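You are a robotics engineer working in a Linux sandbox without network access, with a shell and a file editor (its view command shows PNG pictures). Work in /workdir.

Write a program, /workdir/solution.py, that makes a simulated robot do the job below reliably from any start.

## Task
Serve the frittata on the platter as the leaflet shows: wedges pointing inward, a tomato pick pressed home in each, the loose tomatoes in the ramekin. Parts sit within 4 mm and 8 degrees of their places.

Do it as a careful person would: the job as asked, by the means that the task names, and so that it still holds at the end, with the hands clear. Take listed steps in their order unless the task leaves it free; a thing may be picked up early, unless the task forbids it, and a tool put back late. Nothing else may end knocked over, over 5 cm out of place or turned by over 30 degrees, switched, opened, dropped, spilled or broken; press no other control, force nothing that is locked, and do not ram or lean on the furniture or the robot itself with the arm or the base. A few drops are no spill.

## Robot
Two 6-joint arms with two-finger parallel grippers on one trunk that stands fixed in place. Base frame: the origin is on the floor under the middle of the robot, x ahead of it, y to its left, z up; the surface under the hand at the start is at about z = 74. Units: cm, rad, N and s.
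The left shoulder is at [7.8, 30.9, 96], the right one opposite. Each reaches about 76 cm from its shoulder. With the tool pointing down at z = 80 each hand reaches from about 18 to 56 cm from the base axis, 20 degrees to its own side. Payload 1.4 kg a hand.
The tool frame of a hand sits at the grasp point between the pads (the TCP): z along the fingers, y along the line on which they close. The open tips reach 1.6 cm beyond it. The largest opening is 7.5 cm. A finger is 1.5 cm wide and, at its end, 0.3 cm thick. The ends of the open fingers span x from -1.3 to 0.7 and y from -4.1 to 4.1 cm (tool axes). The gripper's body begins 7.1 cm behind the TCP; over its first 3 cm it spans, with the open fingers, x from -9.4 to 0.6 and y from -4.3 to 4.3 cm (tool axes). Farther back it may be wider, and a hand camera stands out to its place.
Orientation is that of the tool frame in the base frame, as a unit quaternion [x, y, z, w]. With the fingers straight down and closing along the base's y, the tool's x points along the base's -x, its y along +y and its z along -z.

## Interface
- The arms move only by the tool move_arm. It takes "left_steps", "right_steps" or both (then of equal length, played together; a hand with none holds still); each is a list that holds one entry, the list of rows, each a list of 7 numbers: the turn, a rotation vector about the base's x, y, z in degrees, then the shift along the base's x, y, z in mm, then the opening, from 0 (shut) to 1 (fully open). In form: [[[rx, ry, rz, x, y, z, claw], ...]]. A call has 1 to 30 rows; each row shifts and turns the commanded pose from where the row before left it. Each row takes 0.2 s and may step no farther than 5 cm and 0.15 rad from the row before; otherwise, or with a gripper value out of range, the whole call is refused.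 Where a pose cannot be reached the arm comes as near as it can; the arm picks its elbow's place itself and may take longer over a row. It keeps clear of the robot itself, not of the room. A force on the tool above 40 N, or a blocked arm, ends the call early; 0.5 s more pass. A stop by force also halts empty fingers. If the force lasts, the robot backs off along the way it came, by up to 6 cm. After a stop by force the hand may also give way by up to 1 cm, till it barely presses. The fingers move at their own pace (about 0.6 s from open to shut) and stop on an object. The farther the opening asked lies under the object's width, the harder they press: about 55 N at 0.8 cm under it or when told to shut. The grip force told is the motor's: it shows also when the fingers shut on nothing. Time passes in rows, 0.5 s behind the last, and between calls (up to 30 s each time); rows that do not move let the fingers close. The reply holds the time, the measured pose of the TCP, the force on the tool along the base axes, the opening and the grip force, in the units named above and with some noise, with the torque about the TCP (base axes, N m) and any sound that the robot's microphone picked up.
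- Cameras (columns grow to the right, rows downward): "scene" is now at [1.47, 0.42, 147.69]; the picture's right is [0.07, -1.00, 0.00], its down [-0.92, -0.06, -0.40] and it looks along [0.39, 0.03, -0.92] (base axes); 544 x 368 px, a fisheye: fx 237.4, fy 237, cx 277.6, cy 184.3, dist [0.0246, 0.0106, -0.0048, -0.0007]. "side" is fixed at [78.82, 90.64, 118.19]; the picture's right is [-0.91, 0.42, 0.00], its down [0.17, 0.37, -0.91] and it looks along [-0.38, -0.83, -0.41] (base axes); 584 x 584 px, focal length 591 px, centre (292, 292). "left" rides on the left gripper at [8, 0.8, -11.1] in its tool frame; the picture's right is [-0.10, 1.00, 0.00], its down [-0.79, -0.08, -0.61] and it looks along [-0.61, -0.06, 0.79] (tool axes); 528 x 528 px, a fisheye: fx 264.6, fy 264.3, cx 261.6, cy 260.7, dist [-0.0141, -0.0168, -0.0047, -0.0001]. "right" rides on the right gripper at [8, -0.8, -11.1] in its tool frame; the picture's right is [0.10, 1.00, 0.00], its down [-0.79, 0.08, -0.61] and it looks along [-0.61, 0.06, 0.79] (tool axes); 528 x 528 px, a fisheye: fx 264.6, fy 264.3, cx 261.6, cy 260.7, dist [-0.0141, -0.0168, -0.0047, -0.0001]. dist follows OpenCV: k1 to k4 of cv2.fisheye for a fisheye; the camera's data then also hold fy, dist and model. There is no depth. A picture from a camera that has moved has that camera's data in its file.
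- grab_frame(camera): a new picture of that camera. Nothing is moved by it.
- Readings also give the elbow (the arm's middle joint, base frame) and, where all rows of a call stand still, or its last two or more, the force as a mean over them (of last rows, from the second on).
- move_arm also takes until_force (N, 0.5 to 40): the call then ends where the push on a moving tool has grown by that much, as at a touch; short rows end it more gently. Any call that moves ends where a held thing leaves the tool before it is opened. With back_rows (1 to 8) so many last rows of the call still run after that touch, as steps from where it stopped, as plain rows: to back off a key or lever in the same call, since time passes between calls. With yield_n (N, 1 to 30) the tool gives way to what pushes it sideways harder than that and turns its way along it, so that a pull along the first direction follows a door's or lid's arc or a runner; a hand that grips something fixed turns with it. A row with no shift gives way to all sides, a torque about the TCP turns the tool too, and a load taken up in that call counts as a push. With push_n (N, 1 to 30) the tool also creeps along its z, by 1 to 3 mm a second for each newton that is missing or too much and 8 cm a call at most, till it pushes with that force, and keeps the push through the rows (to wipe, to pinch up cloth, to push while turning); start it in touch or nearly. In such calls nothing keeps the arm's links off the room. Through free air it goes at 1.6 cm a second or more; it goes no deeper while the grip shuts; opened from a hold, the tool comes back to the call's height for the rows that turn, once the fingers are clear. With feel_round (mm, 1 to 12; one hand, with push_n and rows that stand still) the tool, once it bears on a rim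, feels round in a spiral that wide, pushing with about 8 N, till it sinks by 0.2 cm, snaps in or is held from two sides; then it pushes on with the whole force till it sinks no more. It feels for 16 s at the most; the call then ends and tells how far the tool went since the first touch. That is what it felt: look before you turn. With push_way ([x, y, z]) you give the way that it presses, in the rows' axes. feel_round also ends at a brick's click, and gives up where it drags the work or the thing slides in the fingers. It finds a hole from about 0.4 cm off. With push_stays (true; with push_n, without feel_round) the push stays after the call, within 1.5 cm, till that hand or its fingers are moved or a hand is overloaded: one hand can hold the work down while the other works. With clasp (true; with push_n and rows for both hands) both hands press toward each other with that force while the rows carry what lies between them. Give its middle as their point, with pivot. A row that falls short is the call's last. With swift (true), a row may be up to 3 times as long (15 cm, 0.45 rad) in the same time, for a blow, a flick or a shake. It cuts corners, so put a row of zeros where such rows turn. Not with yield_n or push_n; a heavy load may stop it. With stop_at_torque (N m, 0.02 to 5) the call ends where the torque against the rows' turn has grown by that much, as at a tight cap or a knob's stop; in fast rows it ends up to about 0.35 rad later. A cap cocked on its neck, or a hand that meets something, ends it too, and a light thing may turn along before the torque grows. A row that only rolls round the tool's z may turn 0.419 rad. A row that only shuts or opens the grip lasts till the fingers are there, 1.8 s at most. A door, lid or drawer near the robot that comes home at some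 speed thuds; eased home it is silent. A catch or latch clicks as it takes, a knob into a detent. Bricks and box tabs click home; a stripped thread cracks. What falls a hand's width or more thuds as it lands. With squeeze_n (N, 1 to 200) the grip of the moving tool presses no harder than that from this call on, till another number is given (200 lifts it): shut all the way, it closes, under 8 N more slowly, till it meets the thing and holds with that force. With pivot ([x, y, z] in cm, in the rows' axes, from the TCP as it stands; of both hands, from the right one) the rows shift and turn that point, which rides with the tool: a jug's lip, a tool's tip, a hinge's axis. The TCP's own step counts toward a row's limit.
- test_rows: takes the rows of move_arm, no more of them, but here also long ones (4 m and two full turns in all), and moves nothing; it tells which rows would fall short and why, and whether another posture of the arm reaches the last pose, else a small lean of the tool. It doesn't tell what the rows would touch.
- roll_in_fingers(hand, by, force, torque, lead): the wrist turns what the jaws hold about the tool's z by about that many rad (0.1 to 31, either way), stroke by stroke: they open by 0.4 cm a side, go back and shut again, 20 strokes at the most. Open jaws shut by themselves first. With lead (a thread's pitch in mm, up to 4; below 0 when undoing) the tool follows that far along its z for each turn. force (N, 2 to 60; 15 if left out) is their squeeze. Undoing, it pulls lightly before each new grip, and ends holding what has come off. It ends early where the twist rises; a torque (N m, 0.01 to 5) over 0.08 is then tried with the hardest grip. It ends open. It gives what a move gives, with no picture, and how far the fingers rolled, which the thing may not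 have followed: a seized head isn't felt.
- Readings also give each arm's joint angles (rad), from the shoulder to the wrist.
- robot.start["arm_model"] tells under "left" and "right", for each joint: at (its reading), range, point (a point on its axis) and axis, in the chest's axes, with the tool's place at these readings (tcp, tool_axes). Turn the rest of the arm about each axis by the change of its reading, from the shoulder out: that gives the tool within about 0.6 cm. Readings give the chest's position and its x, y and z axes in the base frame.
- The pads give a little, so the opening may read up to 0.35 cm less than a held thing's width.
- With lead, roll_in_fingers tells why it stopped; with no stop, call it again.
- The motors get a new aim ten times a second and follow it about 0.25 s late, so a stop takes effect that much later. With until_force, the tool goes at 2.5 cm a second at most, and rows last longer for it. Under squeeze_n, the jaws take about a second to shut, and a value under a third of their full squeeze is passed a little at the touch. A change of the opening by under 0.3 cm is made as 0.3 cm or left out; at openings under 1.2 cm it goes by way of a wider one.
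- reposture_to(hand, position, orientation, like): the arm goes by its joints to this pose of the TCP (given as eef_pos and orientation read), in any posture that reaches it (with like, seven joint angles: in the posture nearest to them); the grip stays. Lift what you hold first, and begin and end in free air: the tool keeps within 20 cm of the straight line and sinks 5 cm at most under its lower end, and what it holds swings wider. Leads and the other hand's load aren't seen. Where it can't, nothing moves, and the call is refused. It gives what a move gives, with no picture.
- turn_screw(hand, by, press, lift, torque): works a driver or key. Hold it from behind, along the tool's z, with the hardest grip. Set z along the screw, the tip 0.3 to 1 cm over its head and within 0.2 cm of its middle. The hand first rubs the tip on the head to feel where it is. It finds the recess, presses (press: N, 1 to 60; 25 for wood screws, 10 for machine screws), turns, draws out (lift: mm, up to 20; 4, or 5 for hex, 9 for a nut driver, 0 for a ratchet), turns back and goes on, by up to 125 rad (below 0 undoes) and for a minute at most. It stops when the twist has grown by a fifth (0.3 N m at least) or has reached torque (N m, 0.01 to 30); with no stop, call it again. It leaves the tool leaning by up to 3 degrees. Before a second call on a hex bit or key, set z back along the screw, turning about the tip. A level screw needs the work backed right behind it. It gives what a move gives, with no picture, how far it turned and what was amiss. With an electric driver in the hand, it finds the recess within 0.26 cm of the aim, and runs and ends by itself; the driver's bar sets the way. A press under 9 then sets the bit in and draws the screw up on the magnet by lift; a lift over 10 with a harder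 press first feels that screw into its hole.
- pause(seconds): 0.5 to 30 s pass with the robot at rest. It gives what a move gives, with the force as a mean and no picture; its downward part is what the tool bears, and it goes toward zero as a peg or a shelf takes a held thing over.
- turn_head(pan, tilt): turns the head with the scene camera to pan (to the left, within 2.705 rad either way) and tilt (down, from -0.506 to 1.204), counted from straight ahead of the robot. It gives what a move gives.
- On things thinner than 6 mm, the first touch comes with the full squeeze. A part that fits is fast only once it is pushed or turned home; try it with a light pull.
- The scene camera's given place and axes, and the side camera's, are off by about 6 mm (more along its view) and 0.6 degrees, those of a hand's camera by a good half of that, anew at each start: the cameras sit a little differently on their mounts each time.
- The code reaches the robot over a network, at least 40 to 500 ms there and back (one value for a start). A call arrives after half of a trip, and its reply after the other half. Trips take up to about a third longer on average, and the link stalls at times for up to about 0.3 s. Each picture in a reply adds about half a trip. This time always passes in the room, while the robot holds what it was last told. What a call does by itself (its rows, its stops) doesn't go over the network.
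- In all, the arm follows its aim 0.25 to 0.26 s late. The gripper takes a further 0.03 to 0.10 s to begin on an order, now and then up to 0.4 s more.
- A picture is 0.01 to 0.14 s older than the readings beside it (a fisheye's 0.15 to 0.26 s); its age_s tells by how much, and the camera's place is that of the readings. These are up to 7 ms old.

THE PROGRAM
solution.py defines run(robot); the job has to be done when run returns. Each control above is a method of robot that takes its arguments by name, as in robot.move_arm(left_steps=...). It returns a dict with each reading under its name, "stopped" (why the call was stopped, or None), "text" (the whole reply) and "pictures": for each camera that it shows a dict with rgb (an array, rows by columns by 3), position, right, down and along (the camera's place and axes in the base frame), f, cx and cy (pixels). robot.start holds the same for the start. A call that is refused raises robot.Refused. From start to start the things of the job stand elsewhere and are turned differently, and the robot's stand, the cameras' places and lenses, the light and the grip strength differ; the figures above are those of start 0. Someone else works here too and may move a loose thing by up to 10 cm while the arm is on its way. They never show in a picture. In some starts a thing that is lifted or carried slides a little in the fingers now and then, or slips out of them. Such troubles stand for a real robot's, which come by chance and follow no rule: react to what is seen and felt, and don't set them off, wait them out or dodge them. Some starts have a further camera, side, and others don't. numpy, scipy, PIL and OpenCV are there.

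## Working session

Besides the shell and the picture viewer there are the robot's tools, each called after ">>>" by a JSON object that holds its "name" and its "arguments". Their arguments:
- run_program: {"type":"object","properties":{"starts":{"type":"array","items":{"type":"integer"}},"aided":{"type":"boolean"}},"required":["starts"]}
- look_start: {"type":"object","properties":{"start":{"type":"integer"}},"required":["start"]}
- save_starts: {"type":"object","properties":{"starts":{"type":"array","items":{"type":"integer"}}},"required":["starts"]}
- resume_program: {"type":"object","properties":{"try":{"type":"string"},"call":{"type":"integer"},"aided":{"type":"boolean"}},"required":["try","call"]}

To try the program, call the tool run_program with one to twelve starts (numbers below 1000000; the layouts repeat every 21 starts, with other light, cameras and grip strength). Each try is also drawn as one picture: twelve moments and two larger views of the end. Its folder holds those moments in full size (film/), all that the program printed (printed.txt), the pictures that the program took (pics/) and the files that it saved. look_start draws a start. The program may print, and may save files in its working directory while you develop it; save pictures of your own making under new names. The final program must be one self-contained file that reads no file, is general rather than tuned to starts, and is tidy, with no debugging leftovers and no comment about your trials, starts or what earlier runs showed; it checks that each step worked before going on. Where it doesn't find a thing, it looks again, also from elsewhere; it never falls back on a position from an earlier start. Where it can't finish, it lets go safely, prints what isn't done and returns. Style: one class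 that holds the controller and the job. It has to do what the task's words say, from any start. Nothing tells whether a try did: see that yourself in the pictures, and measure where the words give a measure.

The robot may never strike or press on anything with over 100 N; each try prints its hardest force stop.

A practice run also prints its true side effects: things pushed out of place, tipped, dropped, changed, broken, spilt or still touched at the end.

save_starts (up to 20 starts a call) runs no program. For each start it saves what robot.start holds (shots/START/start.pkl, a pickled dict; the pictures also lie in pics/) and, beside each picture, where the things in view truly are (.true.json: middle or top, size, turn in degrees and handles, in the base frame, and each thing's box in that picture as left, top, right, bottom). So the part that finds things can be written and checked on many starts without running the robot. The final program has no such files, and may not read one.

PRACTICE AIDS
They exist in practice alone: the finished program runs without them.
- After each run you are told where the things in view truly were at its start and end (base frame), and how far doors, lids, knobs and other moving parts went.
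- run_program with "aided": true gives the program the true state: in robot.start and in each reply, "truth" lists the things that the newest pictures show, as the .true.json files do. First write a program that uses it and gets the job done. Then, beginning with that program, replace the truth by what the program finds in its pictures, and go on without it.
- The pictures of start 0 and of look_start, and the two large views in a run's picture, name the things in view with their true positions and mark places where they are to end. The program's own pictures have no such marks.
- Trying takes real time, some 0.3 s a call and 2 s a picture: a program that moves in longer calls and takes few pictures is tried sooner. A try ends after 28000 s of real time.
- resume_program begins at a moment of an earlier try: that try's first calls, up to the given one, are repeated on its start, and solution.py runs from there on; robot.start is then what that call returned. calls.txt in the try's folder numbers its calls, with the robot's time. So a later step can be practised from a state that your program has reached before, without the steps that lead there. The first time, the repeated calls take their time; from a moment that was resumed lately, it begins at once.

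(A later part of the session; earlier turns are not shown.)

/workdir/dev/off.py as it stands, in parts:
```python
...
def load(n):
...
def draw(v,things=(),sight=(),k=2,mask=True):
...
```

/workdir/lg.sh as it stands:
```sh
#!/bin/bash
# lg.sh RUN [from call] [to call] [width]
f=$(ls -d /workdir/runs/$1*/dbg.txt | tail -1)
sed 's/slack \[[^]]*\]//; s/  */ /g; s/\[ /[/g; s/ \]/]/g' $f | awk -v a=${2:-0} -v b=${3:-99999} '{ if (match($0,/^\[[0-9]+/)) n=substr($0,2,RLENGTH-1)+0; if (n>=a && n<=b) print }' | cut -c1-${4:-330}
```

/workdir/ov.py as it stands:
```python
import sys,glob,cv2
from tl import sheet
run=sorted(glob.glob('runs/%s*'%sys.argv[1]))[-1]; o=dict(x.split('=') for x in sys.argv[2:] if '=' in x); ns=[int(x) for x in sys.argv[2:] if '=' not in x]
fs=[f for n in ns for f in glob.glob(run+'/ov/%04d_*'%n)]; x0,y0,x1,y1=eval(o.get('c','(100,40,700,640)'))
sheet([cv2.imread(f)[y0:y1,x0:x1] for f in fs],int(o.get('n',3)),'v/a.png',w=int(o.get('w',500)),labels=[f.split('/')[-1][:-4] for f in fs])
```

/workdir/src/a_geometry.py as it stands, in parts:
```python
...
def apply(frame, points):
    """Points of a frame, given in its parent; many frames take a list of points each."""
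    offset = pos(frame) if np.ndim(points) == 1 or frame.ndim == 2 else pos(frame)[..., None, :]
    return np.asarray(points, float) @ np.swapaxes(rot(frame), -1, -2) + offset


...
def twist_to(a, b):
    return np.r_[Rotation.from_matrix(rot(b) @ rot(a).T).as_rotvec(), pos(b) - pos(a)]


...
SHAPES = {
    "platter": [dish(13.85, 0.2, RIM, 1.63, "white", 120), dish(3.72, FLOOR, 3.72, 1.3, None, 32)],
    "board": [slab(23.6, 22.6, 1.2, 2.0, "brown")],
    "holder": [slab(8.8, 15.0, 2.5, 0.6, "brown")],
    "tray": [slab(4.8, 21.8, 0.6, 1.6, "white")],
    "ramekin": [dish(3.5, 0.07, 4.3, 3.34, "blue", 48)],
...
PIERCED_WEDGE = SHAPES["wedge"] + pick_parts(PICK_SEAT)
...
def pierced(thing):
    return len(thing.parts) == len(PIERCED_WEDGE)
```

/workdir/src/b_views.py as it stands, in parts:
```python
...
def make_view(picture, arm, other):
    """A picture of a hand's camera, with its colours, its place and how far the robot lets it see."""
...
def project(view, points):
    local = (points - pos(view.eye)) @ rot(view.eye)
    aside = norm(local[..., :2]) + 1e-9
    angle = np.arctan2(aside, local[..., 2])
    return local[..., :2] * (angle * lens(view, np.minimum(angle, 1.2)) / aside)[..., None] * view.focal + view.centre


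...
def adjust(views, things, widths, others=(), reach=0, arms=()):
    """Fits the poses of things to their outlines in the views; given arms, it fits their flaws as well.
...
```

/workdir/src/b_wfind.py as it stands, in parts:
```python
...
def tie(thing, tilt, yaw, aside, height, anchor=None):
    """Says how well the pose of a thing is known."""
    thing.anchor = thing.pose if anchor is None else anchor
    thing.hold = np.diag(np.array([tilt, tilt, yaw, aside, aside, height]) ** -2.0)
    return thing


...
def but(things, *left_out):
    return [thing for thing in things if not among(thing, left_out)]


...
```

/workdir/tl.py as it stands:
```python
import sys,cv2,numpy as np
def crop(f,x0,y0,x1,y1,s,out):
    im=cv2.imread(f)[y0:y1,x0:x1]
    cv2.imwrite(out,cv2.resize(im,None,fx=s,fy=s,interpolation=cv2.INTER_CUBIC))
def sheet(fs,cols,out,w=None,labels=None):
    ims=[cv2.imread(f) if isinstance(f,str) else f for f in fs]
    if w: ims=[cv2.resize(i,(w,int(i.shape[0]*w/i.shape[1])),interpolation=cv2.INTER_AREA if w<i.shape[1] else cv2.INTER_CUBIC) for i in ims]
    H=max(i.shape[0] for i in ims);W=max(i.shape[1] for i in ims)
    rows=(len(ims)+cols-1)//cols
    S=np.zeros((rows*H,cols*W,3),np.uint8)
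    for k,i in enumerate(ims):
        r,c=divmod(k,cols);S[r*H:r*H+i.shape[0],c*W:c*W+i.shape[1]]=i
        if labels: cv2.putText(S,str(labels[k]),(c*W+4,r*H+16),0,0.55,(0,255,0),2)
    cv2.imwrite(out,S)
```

View /workdir/runs/043_start16/film.png

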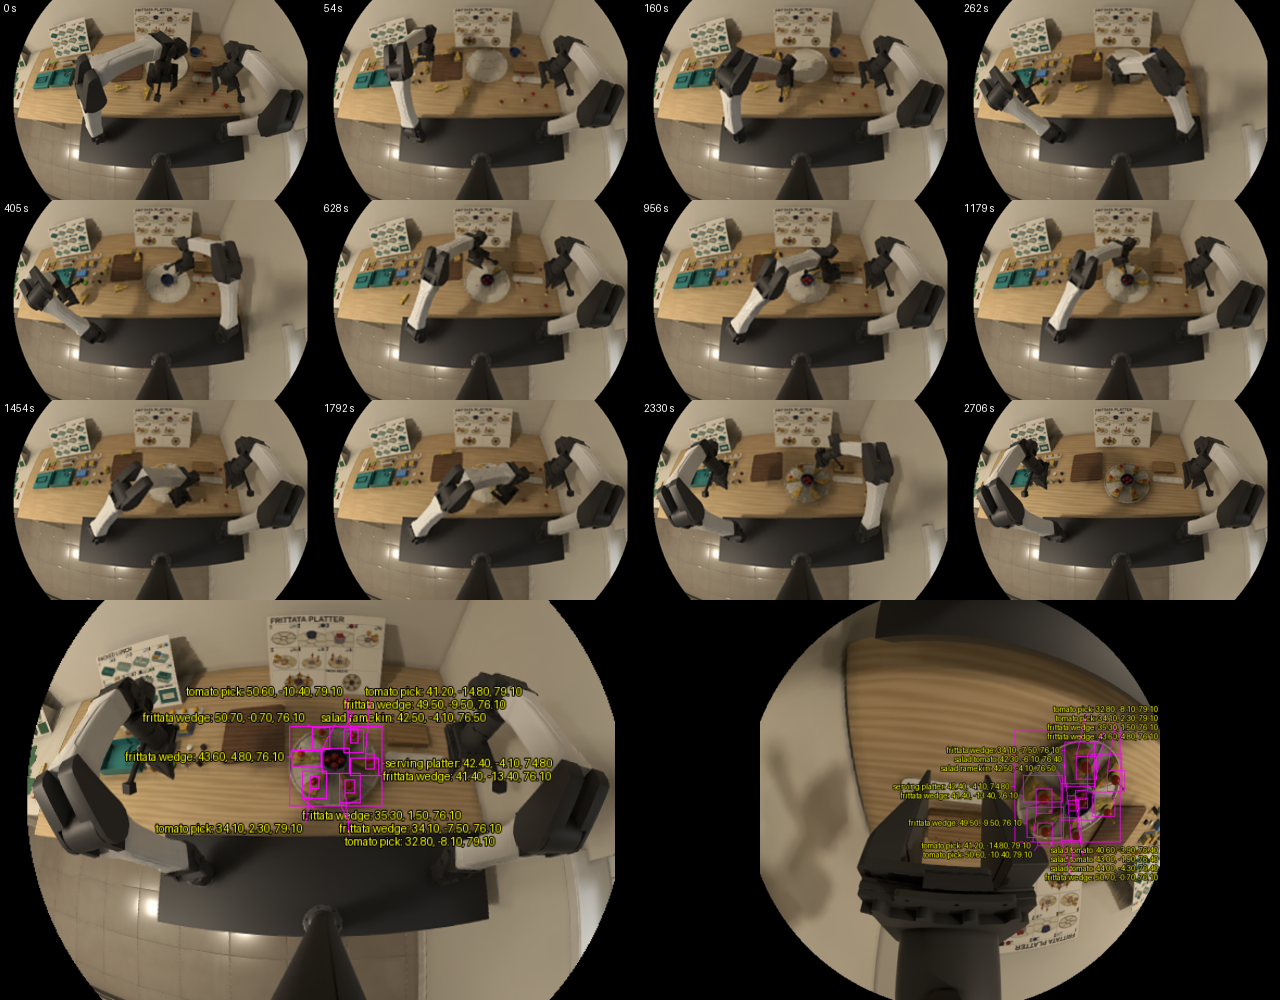

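```bash
cd /workdir; ./lg.sh 043_start16 0 1200 200 | grep "TAKE\|PRINT\|SEEK\|SLIDE\|SURVEY\|TR \|platter \[.*d\[.*true" | grep -v "obs l" | cut -c1-170 | head -70; free -m
```

```text
[0 0s] SURVEY
[48 118s] TAKE left wedge [33.81 9.41 75.29] gap 7.3 cost 1.5 ybt [-1. 0. 15.] at [3.95 0. -0.1]
[70 196s] TAKE right pick [28.65 -12.14 75.21] gap 4.0 cost 1.6 ybt [-46. 0. 0.] at [0. 0. 0.]
[85 236s] SLIDE_PLATTER
[87 244s] obs r | platter [56.48 -3.67 74.01] 0.3 d[-0.1 0.03 0.12 -0.07 0.06 -0.04] m0.99/90 true [56.5, -4.0, 74.8] -90.0/0
[103 277s] obs r | platter [51.15 -3.85 74.01] -1.3 d[-0.03 -0.01 -1.55 -1.78 -0.18 0.] m1.00/77 true [51.3, -4.3, 74.8] -91.0/0
[103 277s] PRINT trying again: the hand is not on the rim
[103 277s] SLIDE_PLATTER
[105 281s] obs r | platter [51.28 -4. 74.01] -1.1 d[0.06 0.01 0.13 0.13 -0.15 0.] m1.00/88 true [51.3, -4.3, 74.8] -91.0/0
[121 315s] obs r | platter [46.14 -4.08 74.01] -4.5 d[-0.08 -0.01 -3.36 -1.51 -0.13 -0.] m1.00/75 true [46.3, -4.5, 74.8] -95.0/0
[121 315s] PRINT trying again: the hand is not on the rim
[121 315s] SLIDE_PLATTER
[123 318s] obs r | platter [46.18 -4.12 74.01] -4.0 d[0.05 0.03 0.48 0.04 -0.04 -0.] m1.00/88 true [46.3, -4.5, 74.8] -95.0/0
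[139 352s] obs r | platter [42.28 -3.76 74.01] -6.9 d[0.03 0.01 -2.86 0.63 0.01 0.] m1.00/87 true [42.4, -4.1, 74.8] -97.0/0
[139 352s] TAKE right ramekin [67.85 -25.35 73.95] gap 2.6 cost 0.0 ybt [-45. 15. 30.] at [-2.7 -2.68 2.19]
[152 381s] obs r | platter [42.28 -3.76 74.01] -6.9 d[0. 0. 0. 0. 0. 0.] m0.95/61 true [42.4, -4.1, 74.8] -97.0/0 | HELD [1.48 3.17 3.48] at [41.62 -3.93 78.69] d[-1.51 -
[154 384s] obs r | platter [42.28 -3.76 74.01] -6.9 d[0. 0. 0. 0. 0. 0.] m1.00/55 true [42.4, -4.1, 74.8] -97.0/0 | HELD [1.49 3.12 3.47] at [41.82 -3.92 75.94] d[-0.15 0
[165 410s] TAKE right tomato [46.98 -28.03 75.9] gap 3.9 cost 0.3 ybt [50. 8. 34.] at [0. 0. -0.]
[181 445s] TAKE right tomato [33.97 -33.42 75.19] gap 3.9 cost 0.0 ybt [-50. 0. 15.] at [-0. -0. 0.]
[199 484s] TAKE right tomato [65.66 -33.01 75.2] gap 3.9 cost 0.1 ybt [0. 0. 34.] at [0. 0. -0.]
[219 527s] TAKE right tomato [74.06 -33.56 75.18] gap 3.9 cost 1.8 ybt [30. -8. 53.] at [-0. 0. 0.2]
[236 566s] TAKE left wedge [38.31 25.57 75.32] gap 6.4 cost 2.3 ybt [96. -0. 38.] at [4.24 -0. 0.3]
[263 632s] TAKE left wedge [49.2 -9.05 76.14] gap 6.4 cost 3.2 ybt [-38. -0. 38.] at [4.24 0. 0.3]
[285 681s] TAKE left wedge [49.39 -9.11 76.11] gap 6.4 cost 5.1 ybt [-37. -0. 38.] at [4.24 0. 0.3]
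[305 724s] TAKE left wedge [31.01 52.02 75.32] gap 6.4 cost 2.8 ybt [135. -0. 34.] at [4.17 -0. 0.3]
[335 799s] TAKE left wedge [41.13 -12.38 76.12] gap 6.4 cost 4.5 ybt [-100. -0. 38.] at [4.24 -0. 0.3]
[355 839s] TAKE left wedge [41.21 -12.38 76.12] gap 6.4 cost 5.9 ybt [-97. -0. 38.] at [4.24 -0. 0.3]
[377 885s] TAKE left wedge [41.23 -12.44 76.12] gap 6.4 cost 7.5 ybt [-97. -0. 38.] at [4.24 -0. 0.3]
[400 934s] TAKE left wedge [41.17 -12.48 76.12] gap 6.4 cost 9.1 ybt [-97. -0. 38.] at [4.24 -0. 0.3]
[427 996s] TAKE left wedge [63.03 16.76 76.5] gap 7.3 cost 0.5 ybt [3. 0. 30.] at [3.56 0. 0.3]
[447 1042s] TAKE left wedge [31.14 51.74 75.31] gap 6.4 cost 1.3 ybt [-58. -0. 34.] at [4.17 0. 0.3]
[473 1108s] TAKE left wedge [50.13 -0.35 76.12] gap 6.4 cost 2.9 ybt [23. 0. 34.] at [4.17 -0. 0.3]
[494 1150s] TAKE left wedge [50.23 -0.62 76.12] gap 6.4 cost 4.3 ybt [22. 0. 34.] at [4.17 -0. 0.3]
[515 1193s] TAKE left wedge [50.25 -0.59 76.12] gap 6.4 cost 5.8 ybt [23. 0. 34.] at [4.17 -0. 0.3]
[536 1236s] TAKE left wedge [50.36 -0.52 76.12] gap 6.4 cost 7.5 ybt [23. 0. 34.] at [4.17 -0. 0.3]
[558 1281s] TAKE left wedge [50.35 -0.57 76.13] gap 6.4 cost 8.9 ybt [23. 0. 34.] at [4.17 -0. 0.3]
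[579 1323s] TAKE left wedge [50.32 -0.58 76.12] gap 6.4 cost 10.4 ybt [23. 0. 34.] at [4.17 -0. 0.3]
[600 1366s] TAKE left wedge [61.95 42.74 75.28] gap 6.4 cost 4.4 ybt [-98. 8. -0.] at [3.77 -0. 0.3]
[624 1419s] TAKE left wedge [34.12 -7.22 76.12] gap 6.4 cost 2.0 ybt [-156. -0. 8.] at [3.85 0. 0.3]
[646 1466s] TAKE left wedge [34.53 -7.39 76.13] gap 6.4 cost 3.4 ybt [-157. -0. 0.] at [3.67 0. -0.1]
[671 1524s] TAKE left wedge [54.03 40.14 75.41] gap 4.4 cost 1.1 ybt [30. 0. 30.] at [2.1 -0.7 0.]
[693 1578s] SEEK
[701 1598s] TAKE left wedge [31.17 53.27 75.3] gap 7.3 cost 0.4 ybt [-2. -2. 34.] at [3.42 0. -0.1]
[727 1656s] TAKE left wedge [43.54 5.31 76.14] gap 6.4 cost 1.8 ybt [84. -0. -23.] at [2.56 -0. -0.1]
[748 1701s] TAKE left wedge [34.37 -7.31 76.12] gap 6.4 cost 5.0 ybt [-156. 0. 8.] at [3.85 0. 0.3]
[768 1748s] TAKE left wedge [34.45 -7.43 76.13] gap 6.4 cost 6.5 ybt [-157. -0. 8.] at [3.85 0. 0.3]
[791 1797s] TAKE left wedge [34.58 -7.42 76.13] gap 6.4 cost 8.0 ybt [-157. -0. 8.] at [3.85 0. 0.3]
[823 1878s] SEEK
[829 1890s] TAKE left wedge [65.51 24.49 76.43] gap 7.3 cost 0.8 ybt [-47. -1. 52.] at [4.48 -0. 0.3]
[848 1934s] TAKE left wedge [30.92 51.89 75.32] gap 6.4 cost 0.7 ybt [135. -0. 15.] at [3.74 -0. 0.3]
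[873 1996s] TAKE left wedge [34.92 1.73 76.15] gap 5.9 cost 3.6 ybt [-37. -0. -0.] at [0.74 -0. -0.1]
[897 2045s] TAKE right pick [41.46 -23.85 75.22] gap 4.0 cost 0.4 ybt [-28. 8. -0.] at [-0. -0. 0.]
[941 2148s] TAKE right pick [29.64 -26.78 75.19] gap 4.0 cost 0.1 ybt [-77. 0. 15.] at [0. -0. 0.]
[988 2264s] TAKE right pick [53.69 -42.88 75.19] gap 4.0 cost 0.3 ybt [57. -8. -0.] at [0. 0. 0.]
[1034 2373s] TAKE right pick [25.79 -41.29 75.21] gap 4.0 cost 0.9 ybt [27. 8. -15.] at [-0. -0. -0.]
[1078 2475s] TAKE right pick [43.38 -46.03 75.21] gap 4.0 cost 0.2 ybt [78. 0. -23.] at [0. 0. 0.]
[1120 2577s] TAKE right pick [34.99 -43.94 75.19] gap 4.0 cost 1.6 ybt [-31. 0. 15.] at [-0. -0. -0.]
[1173 2706s] PRINT the frittata is served
[1174 2706s] TR end [42.4, -4.1, 74.8] -97.0 [(0, -0.1, -0.1, -1), (1, -0.1, -0.1, 2), (2, -0.0, -0.2, 1), (3, -0.1, -0.1, 1), (4, 0.3, 0.1, -1), (5, -0.2, -0.0, -1)]
               total        used        free      shared  buff/cache   available
Mem:            3984         388        2895          13         946        3596
Swap:              0           0           0
```

```bash
cd /workdir; for r in 16 14 6 9; do echo == $r; ./lg.sh 043_start$r 0 2000 300 | grep "TAKE left wedge\|INSPECT wedge\|PIVOT" | awk '/PIVOT/{exit} {print}' | sed 's/platter.*//; s/gap.*ybt/ybt/; s/INSPECT wedge d \[[^]]*\]/   ->/; s/TAKE left wedge//' | tr '\n' ' ' | sed 's/\[[0-9]* [0-9]*s\] *->/ ->/g; s/\[\([0-9]*\) [0-9]*s\]/\n\1/g' | cut -c1-170; echo; done
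```

```text
== 16

48  [33.81 9.41 75.29] ybt [-1. 0. 15.] at [3.95 0. -0.1] 
236  [38.31 25.57 75.32] ybt [96. -0. 38.] at [4.24 -0. 0.3]  -> m0.75/185 local [-0.48 -0.02 0.05] -1  
263  [49.2 -9.05 76.14] ybt [-38. -0. 38.] at [4.24 0. 0.3]  -> m0.86/189 local [-0.29 0.08 0.02] -0  
285  [49.39 -9.11 76.11] ybt [-37. -0. 38.] at [4.24 0. 0.3]  -> m0.87/190 local [-0.09 -0.07 0.01] -0  
305  [31.01 52.02 75.32] ybt [135. -0. 34.] at [4.17 -0. 0.3]  -> m0.94/190 local [-0.51 -0.16 0.03] -3  
335  [41.13 -12.38 76.12] ybt [-100. -0. 38.] at [4.24 -0. 0.3]  -> m0.97/188 local [-0.53 -0.06 0.02] 0  
355  [41.21 -12.38 76.12] ybt [-97. -0. 38.] at [4.24 -0. 0.3]  -> m0.97/189 local [-0.47 -0.04 0.02] 1  
377  [41.23 -12.44 76.12] ybt [-97. -0. 38.] at [4.24 -0. 0.3]  -> m0.95/190 local [-0.42 -0.1 0.03] 0  
400  [41.17 -12.48 76.12] ybt [-97. -0. 38.] at [4.24 -0. 0.3]  -> m0.90/193 local [-0.19 0.05 0.02] -1  
427  [63.03 16.76 76.5] ybt [3. 0. 30.] at [3.56 0. 0.3] 
447  [31.14 51.74 75.31] ybt [-58. -0. 34.] at [4.17 0. 0.3]  -> m0.98/196 local [-0.5 0.29 0.02] -0  
473  [50.13 -0.35 76.12] ybt [23. 0. 34.] at [4.17 -0. 0.3]  -> m0.98/196 local [-0.53 -0.02 0.03] -1  
494  [50.23 -0.62 76.12] ybt [22. 0. 34.] at [4.17 -0. 0.3]  -> m0.99/196 local [-0.51 0.02 0.02] 0  
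515  [50.25 -0.59 76.12] ybt [23. 0. 34.] at [4.17 -0. 0.3]  -> m0.96/200 local [-0.39 0.05 0.03] -0  
536  [50.36 -0.52 76.12] ybt [23. 0. 34.] at [4.17 -0. 0.3]  -> m0.96/200 local [-0.41 -0. 0.03] 0  
558  [50.35 -0.57 76.13] ybt [23. 0. 34.] at [4.17 -0. 0.3]  -> m0.98/198 local [-0.44 0.02 0.03] 0  
579  [50.32 -0.58 76.12] ybt [23. 0. 34.] at [4.17 -0. 0.3]  -> m0.97/200 local [-0.33 0.08 0.03] 1  
600  [61.95 42.74 75.28] ybt [-98. 8. -0.] at [3.77 -0. 0.3]  -> m0.94/198 local [-0.14 -0.29 0.02] 1  
624  [34.12 -7.22 76.12] ybt [-156. -0. 8.] at [3.85 0. 0.3]  -> m0.93/195 local [-0.45 0.03 0.03] -0  
646  [34.53 -7.39 76.13] ybt [-157. -0. 0.] at [3.67 0. -0.1]  -> m0.93/198 local [-0.3 -0.04 0.02] 1  
671  [54.03 40.14 75.41] ybt [30. 0. 30.] at [2.1 -0.7 0.] 
701  [31.17 53.27 75.3] ybt [-2. -2. 34.] at [3.42 0. -0.1]  -> m0.83/200 local [0.37 -0.01 0.04] 0  
727  [43.54 5.31 76.14] ybt [84. -0. -23.] at [2.56 -0. -0.1]  -> m0.92/200 local [-0.12 0.02 0.02] 1  
748  [34.37 -7.31 76.12] ybt [-156. 0. 8.] at [3.85 0. 0.3]  -> m0.95/196 local [-0.44 0.02 0.03] 0  
768  [34.45 -7.43 76.13] ybt [-157. -0. 8.] at [3.85 0. 0.3]  -> m0.93/195 local [-0.57 0.04 0.03] -0  
791  [34.58 -7.42 76.13] ybt [-157. -0. 8.] at [3.85 0. 0.3]  -> m0.94/200 local [0.01 -0.01 0.02] 2  
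829  [65.51 24.49 76.43] ybt [-47. -1. 52.] at [4.48 -0. 0.3] 
848  [30.92 51.89 75.32] ybt [135. -0. 15.] at [3.74 -0. 0.3]  -> m0.81/200 local [0.37 -0.03 0.05] -0  
873  [34.92 1.73 76.15] ybt [-37. -0. -0.] at [0.74 -0. -0.1]  -> m0.85/200 local [0.04 -0.04 0.04] 0  

== 14

180  [39.55 19.18 75.7] ybt [-71. 21. 44.] at [4.24 0. 0.3] 
200  [39.65 15.92 75.9] ybt [-65. 10. -17.] at [2.95 0. 0.3]  -> m0.90/200 local [-0.06 0.18 0.02] 0  
224  [52.56 26.1 76.51] ybt [28. 0. 38.] at [4.24 -0. 0.3]  -> m0.91/191 local [-0.14 0.18 -0.01] -1  
246  [50.36 37.11 76.52] ybt [104. -0. 34.] at [4.17 -0. 0.3]  -> m0.95/197 local [-0.15 0.2 0.03] 0  
269  [43.27 -11.8 76.12] ybt [-89. -0. 34.] at [4.17 0. 0.3]  -> m0.96/188 local [-0.54 0.18 0.03] -1  
291  [43.19 -11.41 76.12] ybt [-90. -0. 34.] at [4.17 0. 0.3]  -> m0.93/193 local [-0.42 0.31 0.02] -1  
315  [43.26 -11.55 76.12] ybt [-90. -0. 34.] at [4.17 0. 0.3]  -> m0.95/192 local [-0.54 0.28 0.03] -1  
338  [43.18 -11.44 76.13] ybt [-90. -0. 34.] at [4.17 0. 0.3]  -> m0.93/191 local [-0.55 0.07 0.02] -1  
362  [42.96 -11.43 76.12] ybt [-90. -0. 34.] at [4.17 0. 0.3]  -> m0.94/192 local [-0.45 0.11 0.02] -1  
381  [43. -11.53 76.12] ybt [-90. -0. 34.] at [4.17 0. 0.3]  -> m0.94/192 local [-0.43 0.09 0.02] -1  
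407  [38.92 38.06 75.45] ybt [21. 0. 15.] at [2.1 -0.7 -0.] 
432  [30.7 50.96 75.31] ybt [-3. -1. 30.] at [4.14 -0. 0.3]  -> m0.91/200 local [-0.23 0.41 0.04] 0  
456  [50.24 1.89 76.12] ybt [31. 0. 30.] at [4.14 0. 0.3]  -> m0.89/186 local [-0.1 0.17 0.01] 1  
478  [60.93 43.35 75.3] ybt [-97. -0. -15.] at [3.15 0. -0.1]  -> m0.96/197 local [-0.39 0.17 0.05] -2  
508  [35.5 -7.6 76.15] ybt [-151. 0. -7.] at [3.44 0. -0.1]  -> m0.96/200 local [0.04 -0.01 0.05] 0  
528  [68.56 14.4 75.61] ybt [21. 2. 43.] at [3.22 0. 0.3] 
553  [30.99 52.17 75.31] ybt [124. 0. 8.] at [3.85 0. 0.3]  -> m0.88/200 local [0.12 -0.05 0.04] -0  
575  [50.5 1.28 76.08] ybt [31. -2. 32.] at [4.17 -0. 0.3]  -> m0.94/194 local [-0.87 -0.85 0.02] 11  
581  [50.51 0.59 76.11] ybt [42. 0. 34.] at [4.17 -0. 0.3]  -> m0.95/200 local [-0.13 0.11 0.05] -0  
604  [42.61 6.21 76.03] ybt [-89. 0. 32.] at [3.56 0. 0.3]  -> m0.97/200 local [0.32 -0.09 0.05] -0  
625  [42.88 6.4 76.15] ybt [-89. 0. 38.] at [3.46 0. 0.3]  -> m0.92/200 local [0.39 -0.19 0.02] -0  
646  [43.1 -11.53 76.15] ybt [-90. -0. 35.] at [4.17 0. 0.3]  -> m0.94/193 local [-0.18 0.25 0.04] 0  
667  [42.8 6.57 76.12] ybt [-89. 0. 49.] at [3.26 -0. 0.3]  -> m0.89/200 local [0.44 -0.02 0.04] -0  
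688  [42.73 6.43 76.13] ybt [-89. -0. 46.] at [3.34 -0. 0.3]  -> m0.92/200 local [0.4 -0.1 0.05] -0  

== 6

48  [36.21 10.85 75.31] ybt [57. -0. 15.] at [3.95 -0. -0.1] 
219  [47.26 17.06 76.5] ybt [0. -0. 38.] at [4.24 -0. 0.3]  -> m0.97/191 local [-0.2 0.07 0.01] -1  
242  [58.64 22.47 76.5] ybt [-42. -0. 34.] at [4.17 0. 0.3]  -> m0.81/193 local [-0.36 0.27 0.01] -1  
269  [43.51 -11.63 76.11] ybt [-89. -0. 38.] at [4.24 0. 0.3]  -> m0.83/191 local [-0.48 -0.01 0.01] -1  
293  [43.18 -11.54 76.11] ybt [-90. -0. 34.] at [4.17 0. 0.3]  -> m0.11/191 local [0. -0. -0.] 0  
327  [41.88 -11.08 76.1] ybt [-117. -1. 38.] at [4.24 -0. 0.3]  -> m0.81/194 local [-0.24 0.06 0.01] 1  
354  [44.99 35.75 76.55] ybt [24. 0. 23.] at [4.03 0. 0.3] 
377  [35. 39.9 75.32] ybt [107. -0. 34.] at [4.17 0. 0.3]  -> m0.93/187 local [-0.16 0.1 -0.01] -1  
400  [55.06 43.62 75.28] ybt [-83. 0. -8.] at [3.44 -0. -0.1]  -> m0.95/200 local [-0.11 -0.09 0.02] 0  
425  [68.24 35.92 75.9] ybt [30. 3. 39.] at [3.08 0. -0.1] 
450  [34.67 39.26 75.34] ybt [-54. 0. 34.] at [3.42 -0. -0.1]  -> m0.97/200 local [0.35 -0.01 0.03] 1  
472  [42.8 6.21 76.12] ybt [-88. 0. 42.] at [3.38 -0. 0.3]  -> m0.92/200 local [0.42 0.05 -0.] 0  
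496  [42.77 6.23 76.1] ybt [-88. -0. 49.] at [3.26 -0. 0.3]  -> m0.93/200 local [0.41 0.05 0.01] -0  
516  [42.76 6.17 76.1] ybt [-89. -0. 49.] at [3.26 -0. 0.3]  -> m0.93/200 local [0.38 -0.12 0.01] 0  
537  [42.93 6.1 76.11] ybt [-88. -0. 49.] at [3.26 0. 0.3]  -> m0.91/200 local [0.42 0.07 0.02] 1  
559  [42.78 6.12 76.12] ybt [-88. -0. 46.] at [3.34 -0. 0.3]  -> m0.95/200 local [0.35 -0.09 0.02] 0  
579  [30.92 52.17 75.32] ybt [-48. -0. 7.] at [3.85 0. 0.3]  -> m0.94/200 local [0.18 0.15 0.05] 0  

== 9

140  [34.33 1.91 75.33] ybt [-102. 0. 15.] at [3.95 0. -0.1] 
161  [34.76 17.78 75.32] ybt [-108. -0. 15.] at [3.95 -0. -0.1] 
336  [33.07 22.26 75.31] ybt [-108. 0. 34.] at [4.17 0. 0.3]  -> m0.84/200 local [-0.3 -0.08 0.04] 0  
361  [50.53 -2.9 76.13] ybt [-29. -0. 34.] at [4.17 0. 0.3]  -> m0.90/197 local [-0.47 0.04 -0.03] 0  
386  [50.28 -2.69 76.07] ybt [-29. -0. 34.] at [4.17 0. 0.3]  -> m0.62/195 local [-0.59 -0.03 0.02] -3  
410  [50.04 -2.67 76.11] ybt [-33. -0. 34.] at [4.17 0. 0.3]  -> m0.89/197 local [-0.42 -0.2 0.01] 2  
431  [50.06 -2.9 76.11] ybt [-28. -0. 34.] at [4.17 0. 0.3]  -> m0.62/194 local [-0.98 -0.14 0.01] -3  
454  [49.58 -2.58 76.11] ybt [-32. -0. 34.] at [4.17 0. 0.3]  -> m0.84/195 local [-0.45 0.03 0.02] 0  
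474  [34.79 46.23 75.31] ybt [-57. 0. 30.] at [4.14 0. 0.3]  -> m0.95/190 local [-0.4 -0.11 0.02] -0  
498  [42.61 -7.13 76.12] ybt [-90. -0. 30.] at [4.14 0. 0.3]  -> m0.97/189 local [-0.61 -0.22 0.02] -1  
521  [42.49 -6.94 76.11] ybt [-91. -0. 30.] at [4.14 -0. 0.3]  -> m0.95/189 local [-0.59 -0.12 0.02] -0  
547  [42.59 -6.97 76.11] ybt [-90. -0. 30.] at [4.14 0. 0.3]  -> m0.95/189 local [-0.52 -0.13 0.01] -1  
573  [42.58 -7.03 76.11] ybt [-90. -0. 30.] at [4.14 0. 0.3]  -> m0.96/189 local [-0.59 -0.12 0.01] -1  
596  [42.6 -6.97 76.11] ybt [-91. -0. 30.] at [4.14 0. 0.3]  -> m0.96/189 local [-0.56 -0.1 0.01] -1  
622  [42.6 -6.98 76.11] ybt [-91. -0. 30.] at [4.14 0. 0.3]  -> m0.98/189 local [-0.58 -0.13 0.01] -1  
645  [42.57 -6.95 76.11] ybt [-90. -0. 30.] at [4.14 -0. 0.3]  -> m0.91/188 local [-0.59 -0.24 0.06] -1  
668  [42.46 -6.94 76.15] ybt [-91. -0. 30.] at [4.14 0. 0.3]  -> m0.56/188 local [0. -0. 0.] 0  
692  [41.71 33.35 76.55] ybt [42. -7. -11.] at [4.75 0. 0.3] 
713  [34.72 46.07 75.29] ybt [-73. -0. 23.] at [4.03 -0. 0.3]  -> m0.99/200 local [-0.5 0.13 -0.02] 1  
737  [50.09 6.04 76.07] ybt [31. 0. 22.] at [4.03 0. 0.3]  -> m0.98/200 local [-0.22 0.15 -0.02] 0  
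759  [53.22 47.52 75.97] ybt [27. -0. 28.] at [0.05 0. -0.1]  -> m0.99/200 local [-0.2 -0.02 0.04] 0  
784  [65.16 40.02 76.46] ybt [25. -1. 39.] at [4.76 0. 0.3] 
806  [35.05 45.89 76.4] ybt [111. -1. -21.] at [3.44 0. -0.1] 
827  [34.82 45.39 75.31] ybt [116. -0. -15.] at [3.15 0. -0.1]  -> m0.90/200 local [0.03 -0.01 0.02] -0  
849  [42.54 -6.06 76.1] ybt [-93. -0. 30.] at [4.14 -0. 0.3]  -> m0.98/187 local [-0.61 -0.49 0.03] 4  
870  [42.36 -6.87 76.12] ybt [-85. -0. 30.] at [4.14 0. 0.3]  -> m0.96/189 local [-0.57 -0.04 0.01] -1  
943  [61.63 30.16 76.11] ybt [-20. -8. 38.] at [4.33 -0. -0.1] 
960  [34.8 42.27 75.32] ybt [115. -0. 7.] at [3.85 0. 0.3]  -> m0.70/200 local [0.27 0.02 0.04] -0  
984  [50.36 -2.7 76.15] ybt [-31. -0. 33.] at [4.17 0. 0.3]  -> m0.55/200 local [-0. 0. 0.] 0  
1008  [34.7 6.21 76.14] ybt [-30. -0. 0.] at [0.74 0. -0.1]  -> m0.81/200 local [0.13 0.05 0.02] 0  
```

```bash
cd /workdir; ./lg.sh 043_start16 473 536 420 | grep -v "PARK\|SET_DOWN"
```

```text
[473 1108s] INSPECT wedge d [0.06 0.06 -0.4 -0.56 0.01 0.02] m0.98/196 local [-0.5 0.29 0.02] -0 platter [42.33 -3.95 74.] -7.2 elev [73, 60]
[473 1108s] STEP 20 {'ramekin': 1, 'tomato': 4, 'wedge': 2, 'pick': 0} 0 real 962
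[473 1108s] TAKE left wedge [50.13 -0.35 76.12] gap 6.4 cost 2.9 ybt [23. 0. 34.] at [4.17 -0. 0.3]
[475 1114s] obs l | wedge [50.25 -0.27 76.07] 22.1 d[-0.07 0.01 -0.4 0.12 0.08 -0.05] m0.93/81 true [50.2, -0.6, 76.1] 22.0/0
[476 1117s] settle l 1 [0.06 -0. 0.03]
[477 1120s] settle l 1 [-0.04 0.01 -0.1]
 TEXT 478 stopped in row 1 (left hand): the held thing left the tool; the commanded pose is now the measured one
[478 1121s] fingers 5.04 (5.04, 2.2)
[480 1122s] fingers 0.00 14 (4.81, 12.0)
[481 1122s] obs l | wedge [50.46 -0.13 76.05] 23.9 d[-0.01 0.03 1.76 0.21 0.14 -0.02] m0.98/49 true [50.1, -0.5, 76.1] 23.0/0
[482 1125s] release [50.7 -0.43 76.09] 22.8 gap 6.6 cost 0.3
[484 1128s] obs l | platter [42.33 -3.95 74.] -7.2 d[0. 0. 0. 0. 0. 0.] m0.91/34 true [42.4, -4.1, 74.8] -97.0/0 | HELD [3.64 -0. -0.74] at [50.94 -0.26 77.15] d[0.21 -1.07 0.19 0.04 -0. 0.16] m1.00/72 b33 true [50.5, -0.7, 77.4] 23.0/0
[486 1134s] settle l 2 [0.04 -0.04 0.03]
[488 1139s] settle l 1 [-0.03 0.03 -0.22]
[489 1140s] fingers 6.61 (6.61, 0.1)
[494 1150s] INSPECT wedge d [0.04 0.05 -0.63 -0.46 -0.2 0.03] m0.98/196 local [-0.53 -0.02 0.03] -1 platter [42.35 -3.93 74.] -7.1 elev [73, 60]
[494 1150s] STEP 21 {'ramekin': 1, 'tomato': 4, 'wedge': 2, 'pick': 0} 0 real 1002
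[494 1150s] TAKE left wedge [50.23 -0.62 76.12] gap 6.4 cost 4.3 ybt [22. 0. 34.] at [4.17 -0. 0.3]
[496 1156s] obs l | wedge [50.24 -0.62 76.1] 22.2 d[-0.02 -0.06 -0.02 0.01 0. -0.02] m0.95/82 true [50.3, -0.8, 76.1] 22.0/0
[497 1159s] settle l 1 [0.08 -0.01 0.14]
[500 1167s] settle l 3 [-0.06 0.02 -0.07]
[501 1168s] fingers 5.02 (5.04, 2.2)
[503 1170s] fingers 0.00 14 (4.81, 12.4)
[504 1170s] obs l | wedge [50.58 -0.41 76.05] 22.9 d[-0.03 0.1 0.73 0.34 0.21 -0.05] m1.00/47 true [50.3, -0.8, 76.1] 23.0/0
[505 1173s] release [50.72 -0.4 76.09] 22.9 gap 6.6 cost 0.3
[507 1176s] obs l | platter [42.35 -3.93 74.] -7.1 d[0. 0. 0. 0. 0. 0.] m0.97/33 true [42.4, -4.1, 74.8] -97.0/0 | HELD [3.47 -0.06 -0.65] at [50.85 -0.04 76.91] d[-0.14 -0.43 0.14 0.01 -0.01 0.12] m1.00/67 b33 true [50.4, -0.4, 77.1] 23.0/1
[508 1179s] settle l 1 [0.02 -0. -0.21]
[509 1181s] settle l 0 [-0. -0.03 -0.12]
[510 1182s] fingers 6.61 (6.61, 0.1)
[515 1193s] INSPECT wedge d [0.04 0.04 0.16 -0.47 -0.19 0.02] m0.99/196 local [-0.51 0.02 0.02] 0 platter [42.36 -3.94 74.] -7.2 elev [72, 59]
[515 1193s] STEP 22 {'ramekin': 1, 'tomato': 4, 'wedge': 2, 'pick': 0} 0 real 1039
[515 1193s] TAKE left wedge [50.25 -0.59 76.12] gap 6.4 cost 5.8 ybt [23. 0. 34.] at [4.17 -0. 0.3]
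[517 1199s] obs l | wedge [50.3 -0.58 76.1] 23.4 d[-0.04 -0.05 0.35 0.06 0.02 -0.02] m1.00/77 true [50.3, -0.8, 76.1] 23.0/0
[519 1205s] settle l 2 [-0.23 0.09 -0.46]
[521 1210s] settle l 2 [-0.04 0.02 0.09]
[522 1211s] fingers 5.02 (5.04, 1.8)
[524 1213s] fingers 0.00 14 (4.81, 12.9)
[525 1213s] obs l | wedge [50.57 -0.42 76.06] 22.9 d[-0.02 0.07 -0.51 0.27 0.16 -0.03] m0.89/46 true [50.3, -0.8, 76.1] 23.0/0
[526 1216s] release [50.73 -0.42 76.09] 22.8 gap 6.6 cost 0.5
[528 1218s] obs l | platter [42.36 -3.94 74.] -7.2 d[0. 0. 0. 0. 0. 0.] m0.94/33 true [42.4, -4.1, 74.8] -97.0/0 | HELD [3.43 0.04 -0.82] at [51.2 -0.35 77.59] d[-0.3 -0.2 -0.05 -0.07 0.02 0.15] m1.00/73 b34 true [50.8, -0.8, 77.7] 23.0/0
[529 1221s] settle l 1 [0.03 0.04 -0.08]
[530 1224s] settle l 0 [-0.08 -0.05 0.01]
[531 1225s] fingers 6.61 (6.61, 0.1)
[536 1236s] INSPECT wedge d [0.05 0.04 -0.08 -0.37 -0.1 0.03] m0.96/200 local [-0.39 0.05 0.03] -0 platter [42.37 -3.94 74.] -7.1 elev [73, 60]
[536 1236s] STEP 23 {'ramekin': 1, 'tomato': 4, 'wedge': 2, 'pick': 0} 0 real 1076
[536 1236s] TAKE left wedge [50.36 -0.52 76.12] gap 6.4 cost 7.5 ybt [23. 0. 34.] at [4.17 -0. 0.3]
```

```bash
cd /workdir; python ov.py 043_start16 496 504 507 n=3 w=640
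```

```text
(no output)
```

View /workdir/v/a.png

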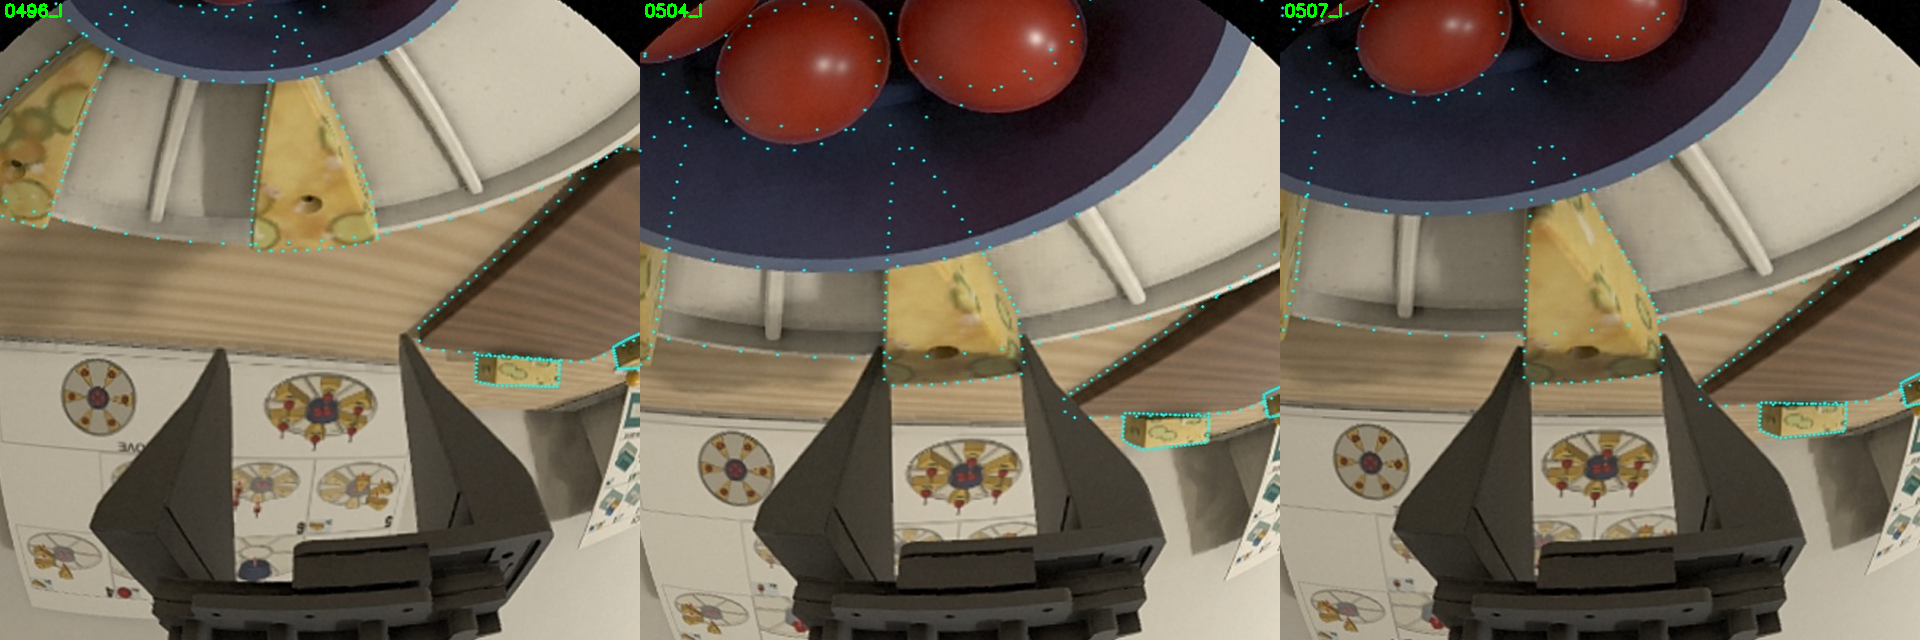

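```bash
cd /workdir/dev; cat > k1.py <<'E'
from off import *
def get(run,n):
    st,hand,pic,T=pickle.load(open(glob.glob(f'/workdir/runs/{run}*/obs/%04d.pkl'%n)[0],'rb'))
    arms=st['arms']; arm=[a for a in arms if a.name==hand][0]; other=[a for a in arms if a is not arm][0]
    for t in st['things']: t.parts=PIERCED_WEDGE if pierced(t) else SHAPES[t.kind]
    return st,arm,make_view(pic,arm,other),T
if __name__=='__main__':
  ims=[]
  for n in map(int,sys.argv[2:]):
    st,arm,v,T=get(sys.argv[1],n)
    w=arm.load or st['focus'][0]
    if arm.load: w.pose=v.tool@arm.held
    tie(w,.08,.08,.15,.15); b=w.pose
    S=adjust([v],[w],(6,3,1.5),but(st['things'],w),reach=16)
    print(n,twist_to(b,w.pose)*[57,57,57,1,1,1],w.match,w.due)
    im=draw(v,[w],S,k=4); c=np.int32(project(v,apply(w.pose,[2.,0,0]))*4); ims.append(im[max(c[1]-400,0):c[1]+400,c[0]-400:c[0]+400])
  cv2.imwrite('/workdir/v/a.png',np.hstack([cv2.resize(i,(800,800)) for i in ims]))
E
python k1.py 043_start16 504 507
```

```text
504 [-0.56 -0.07  0.04  0.12  0.04  0.05] 0.9433962264150944 53
507 [ 0.25 -0.2  -0.13  0.06  0.02 -0.1 ] 1.0 66
```

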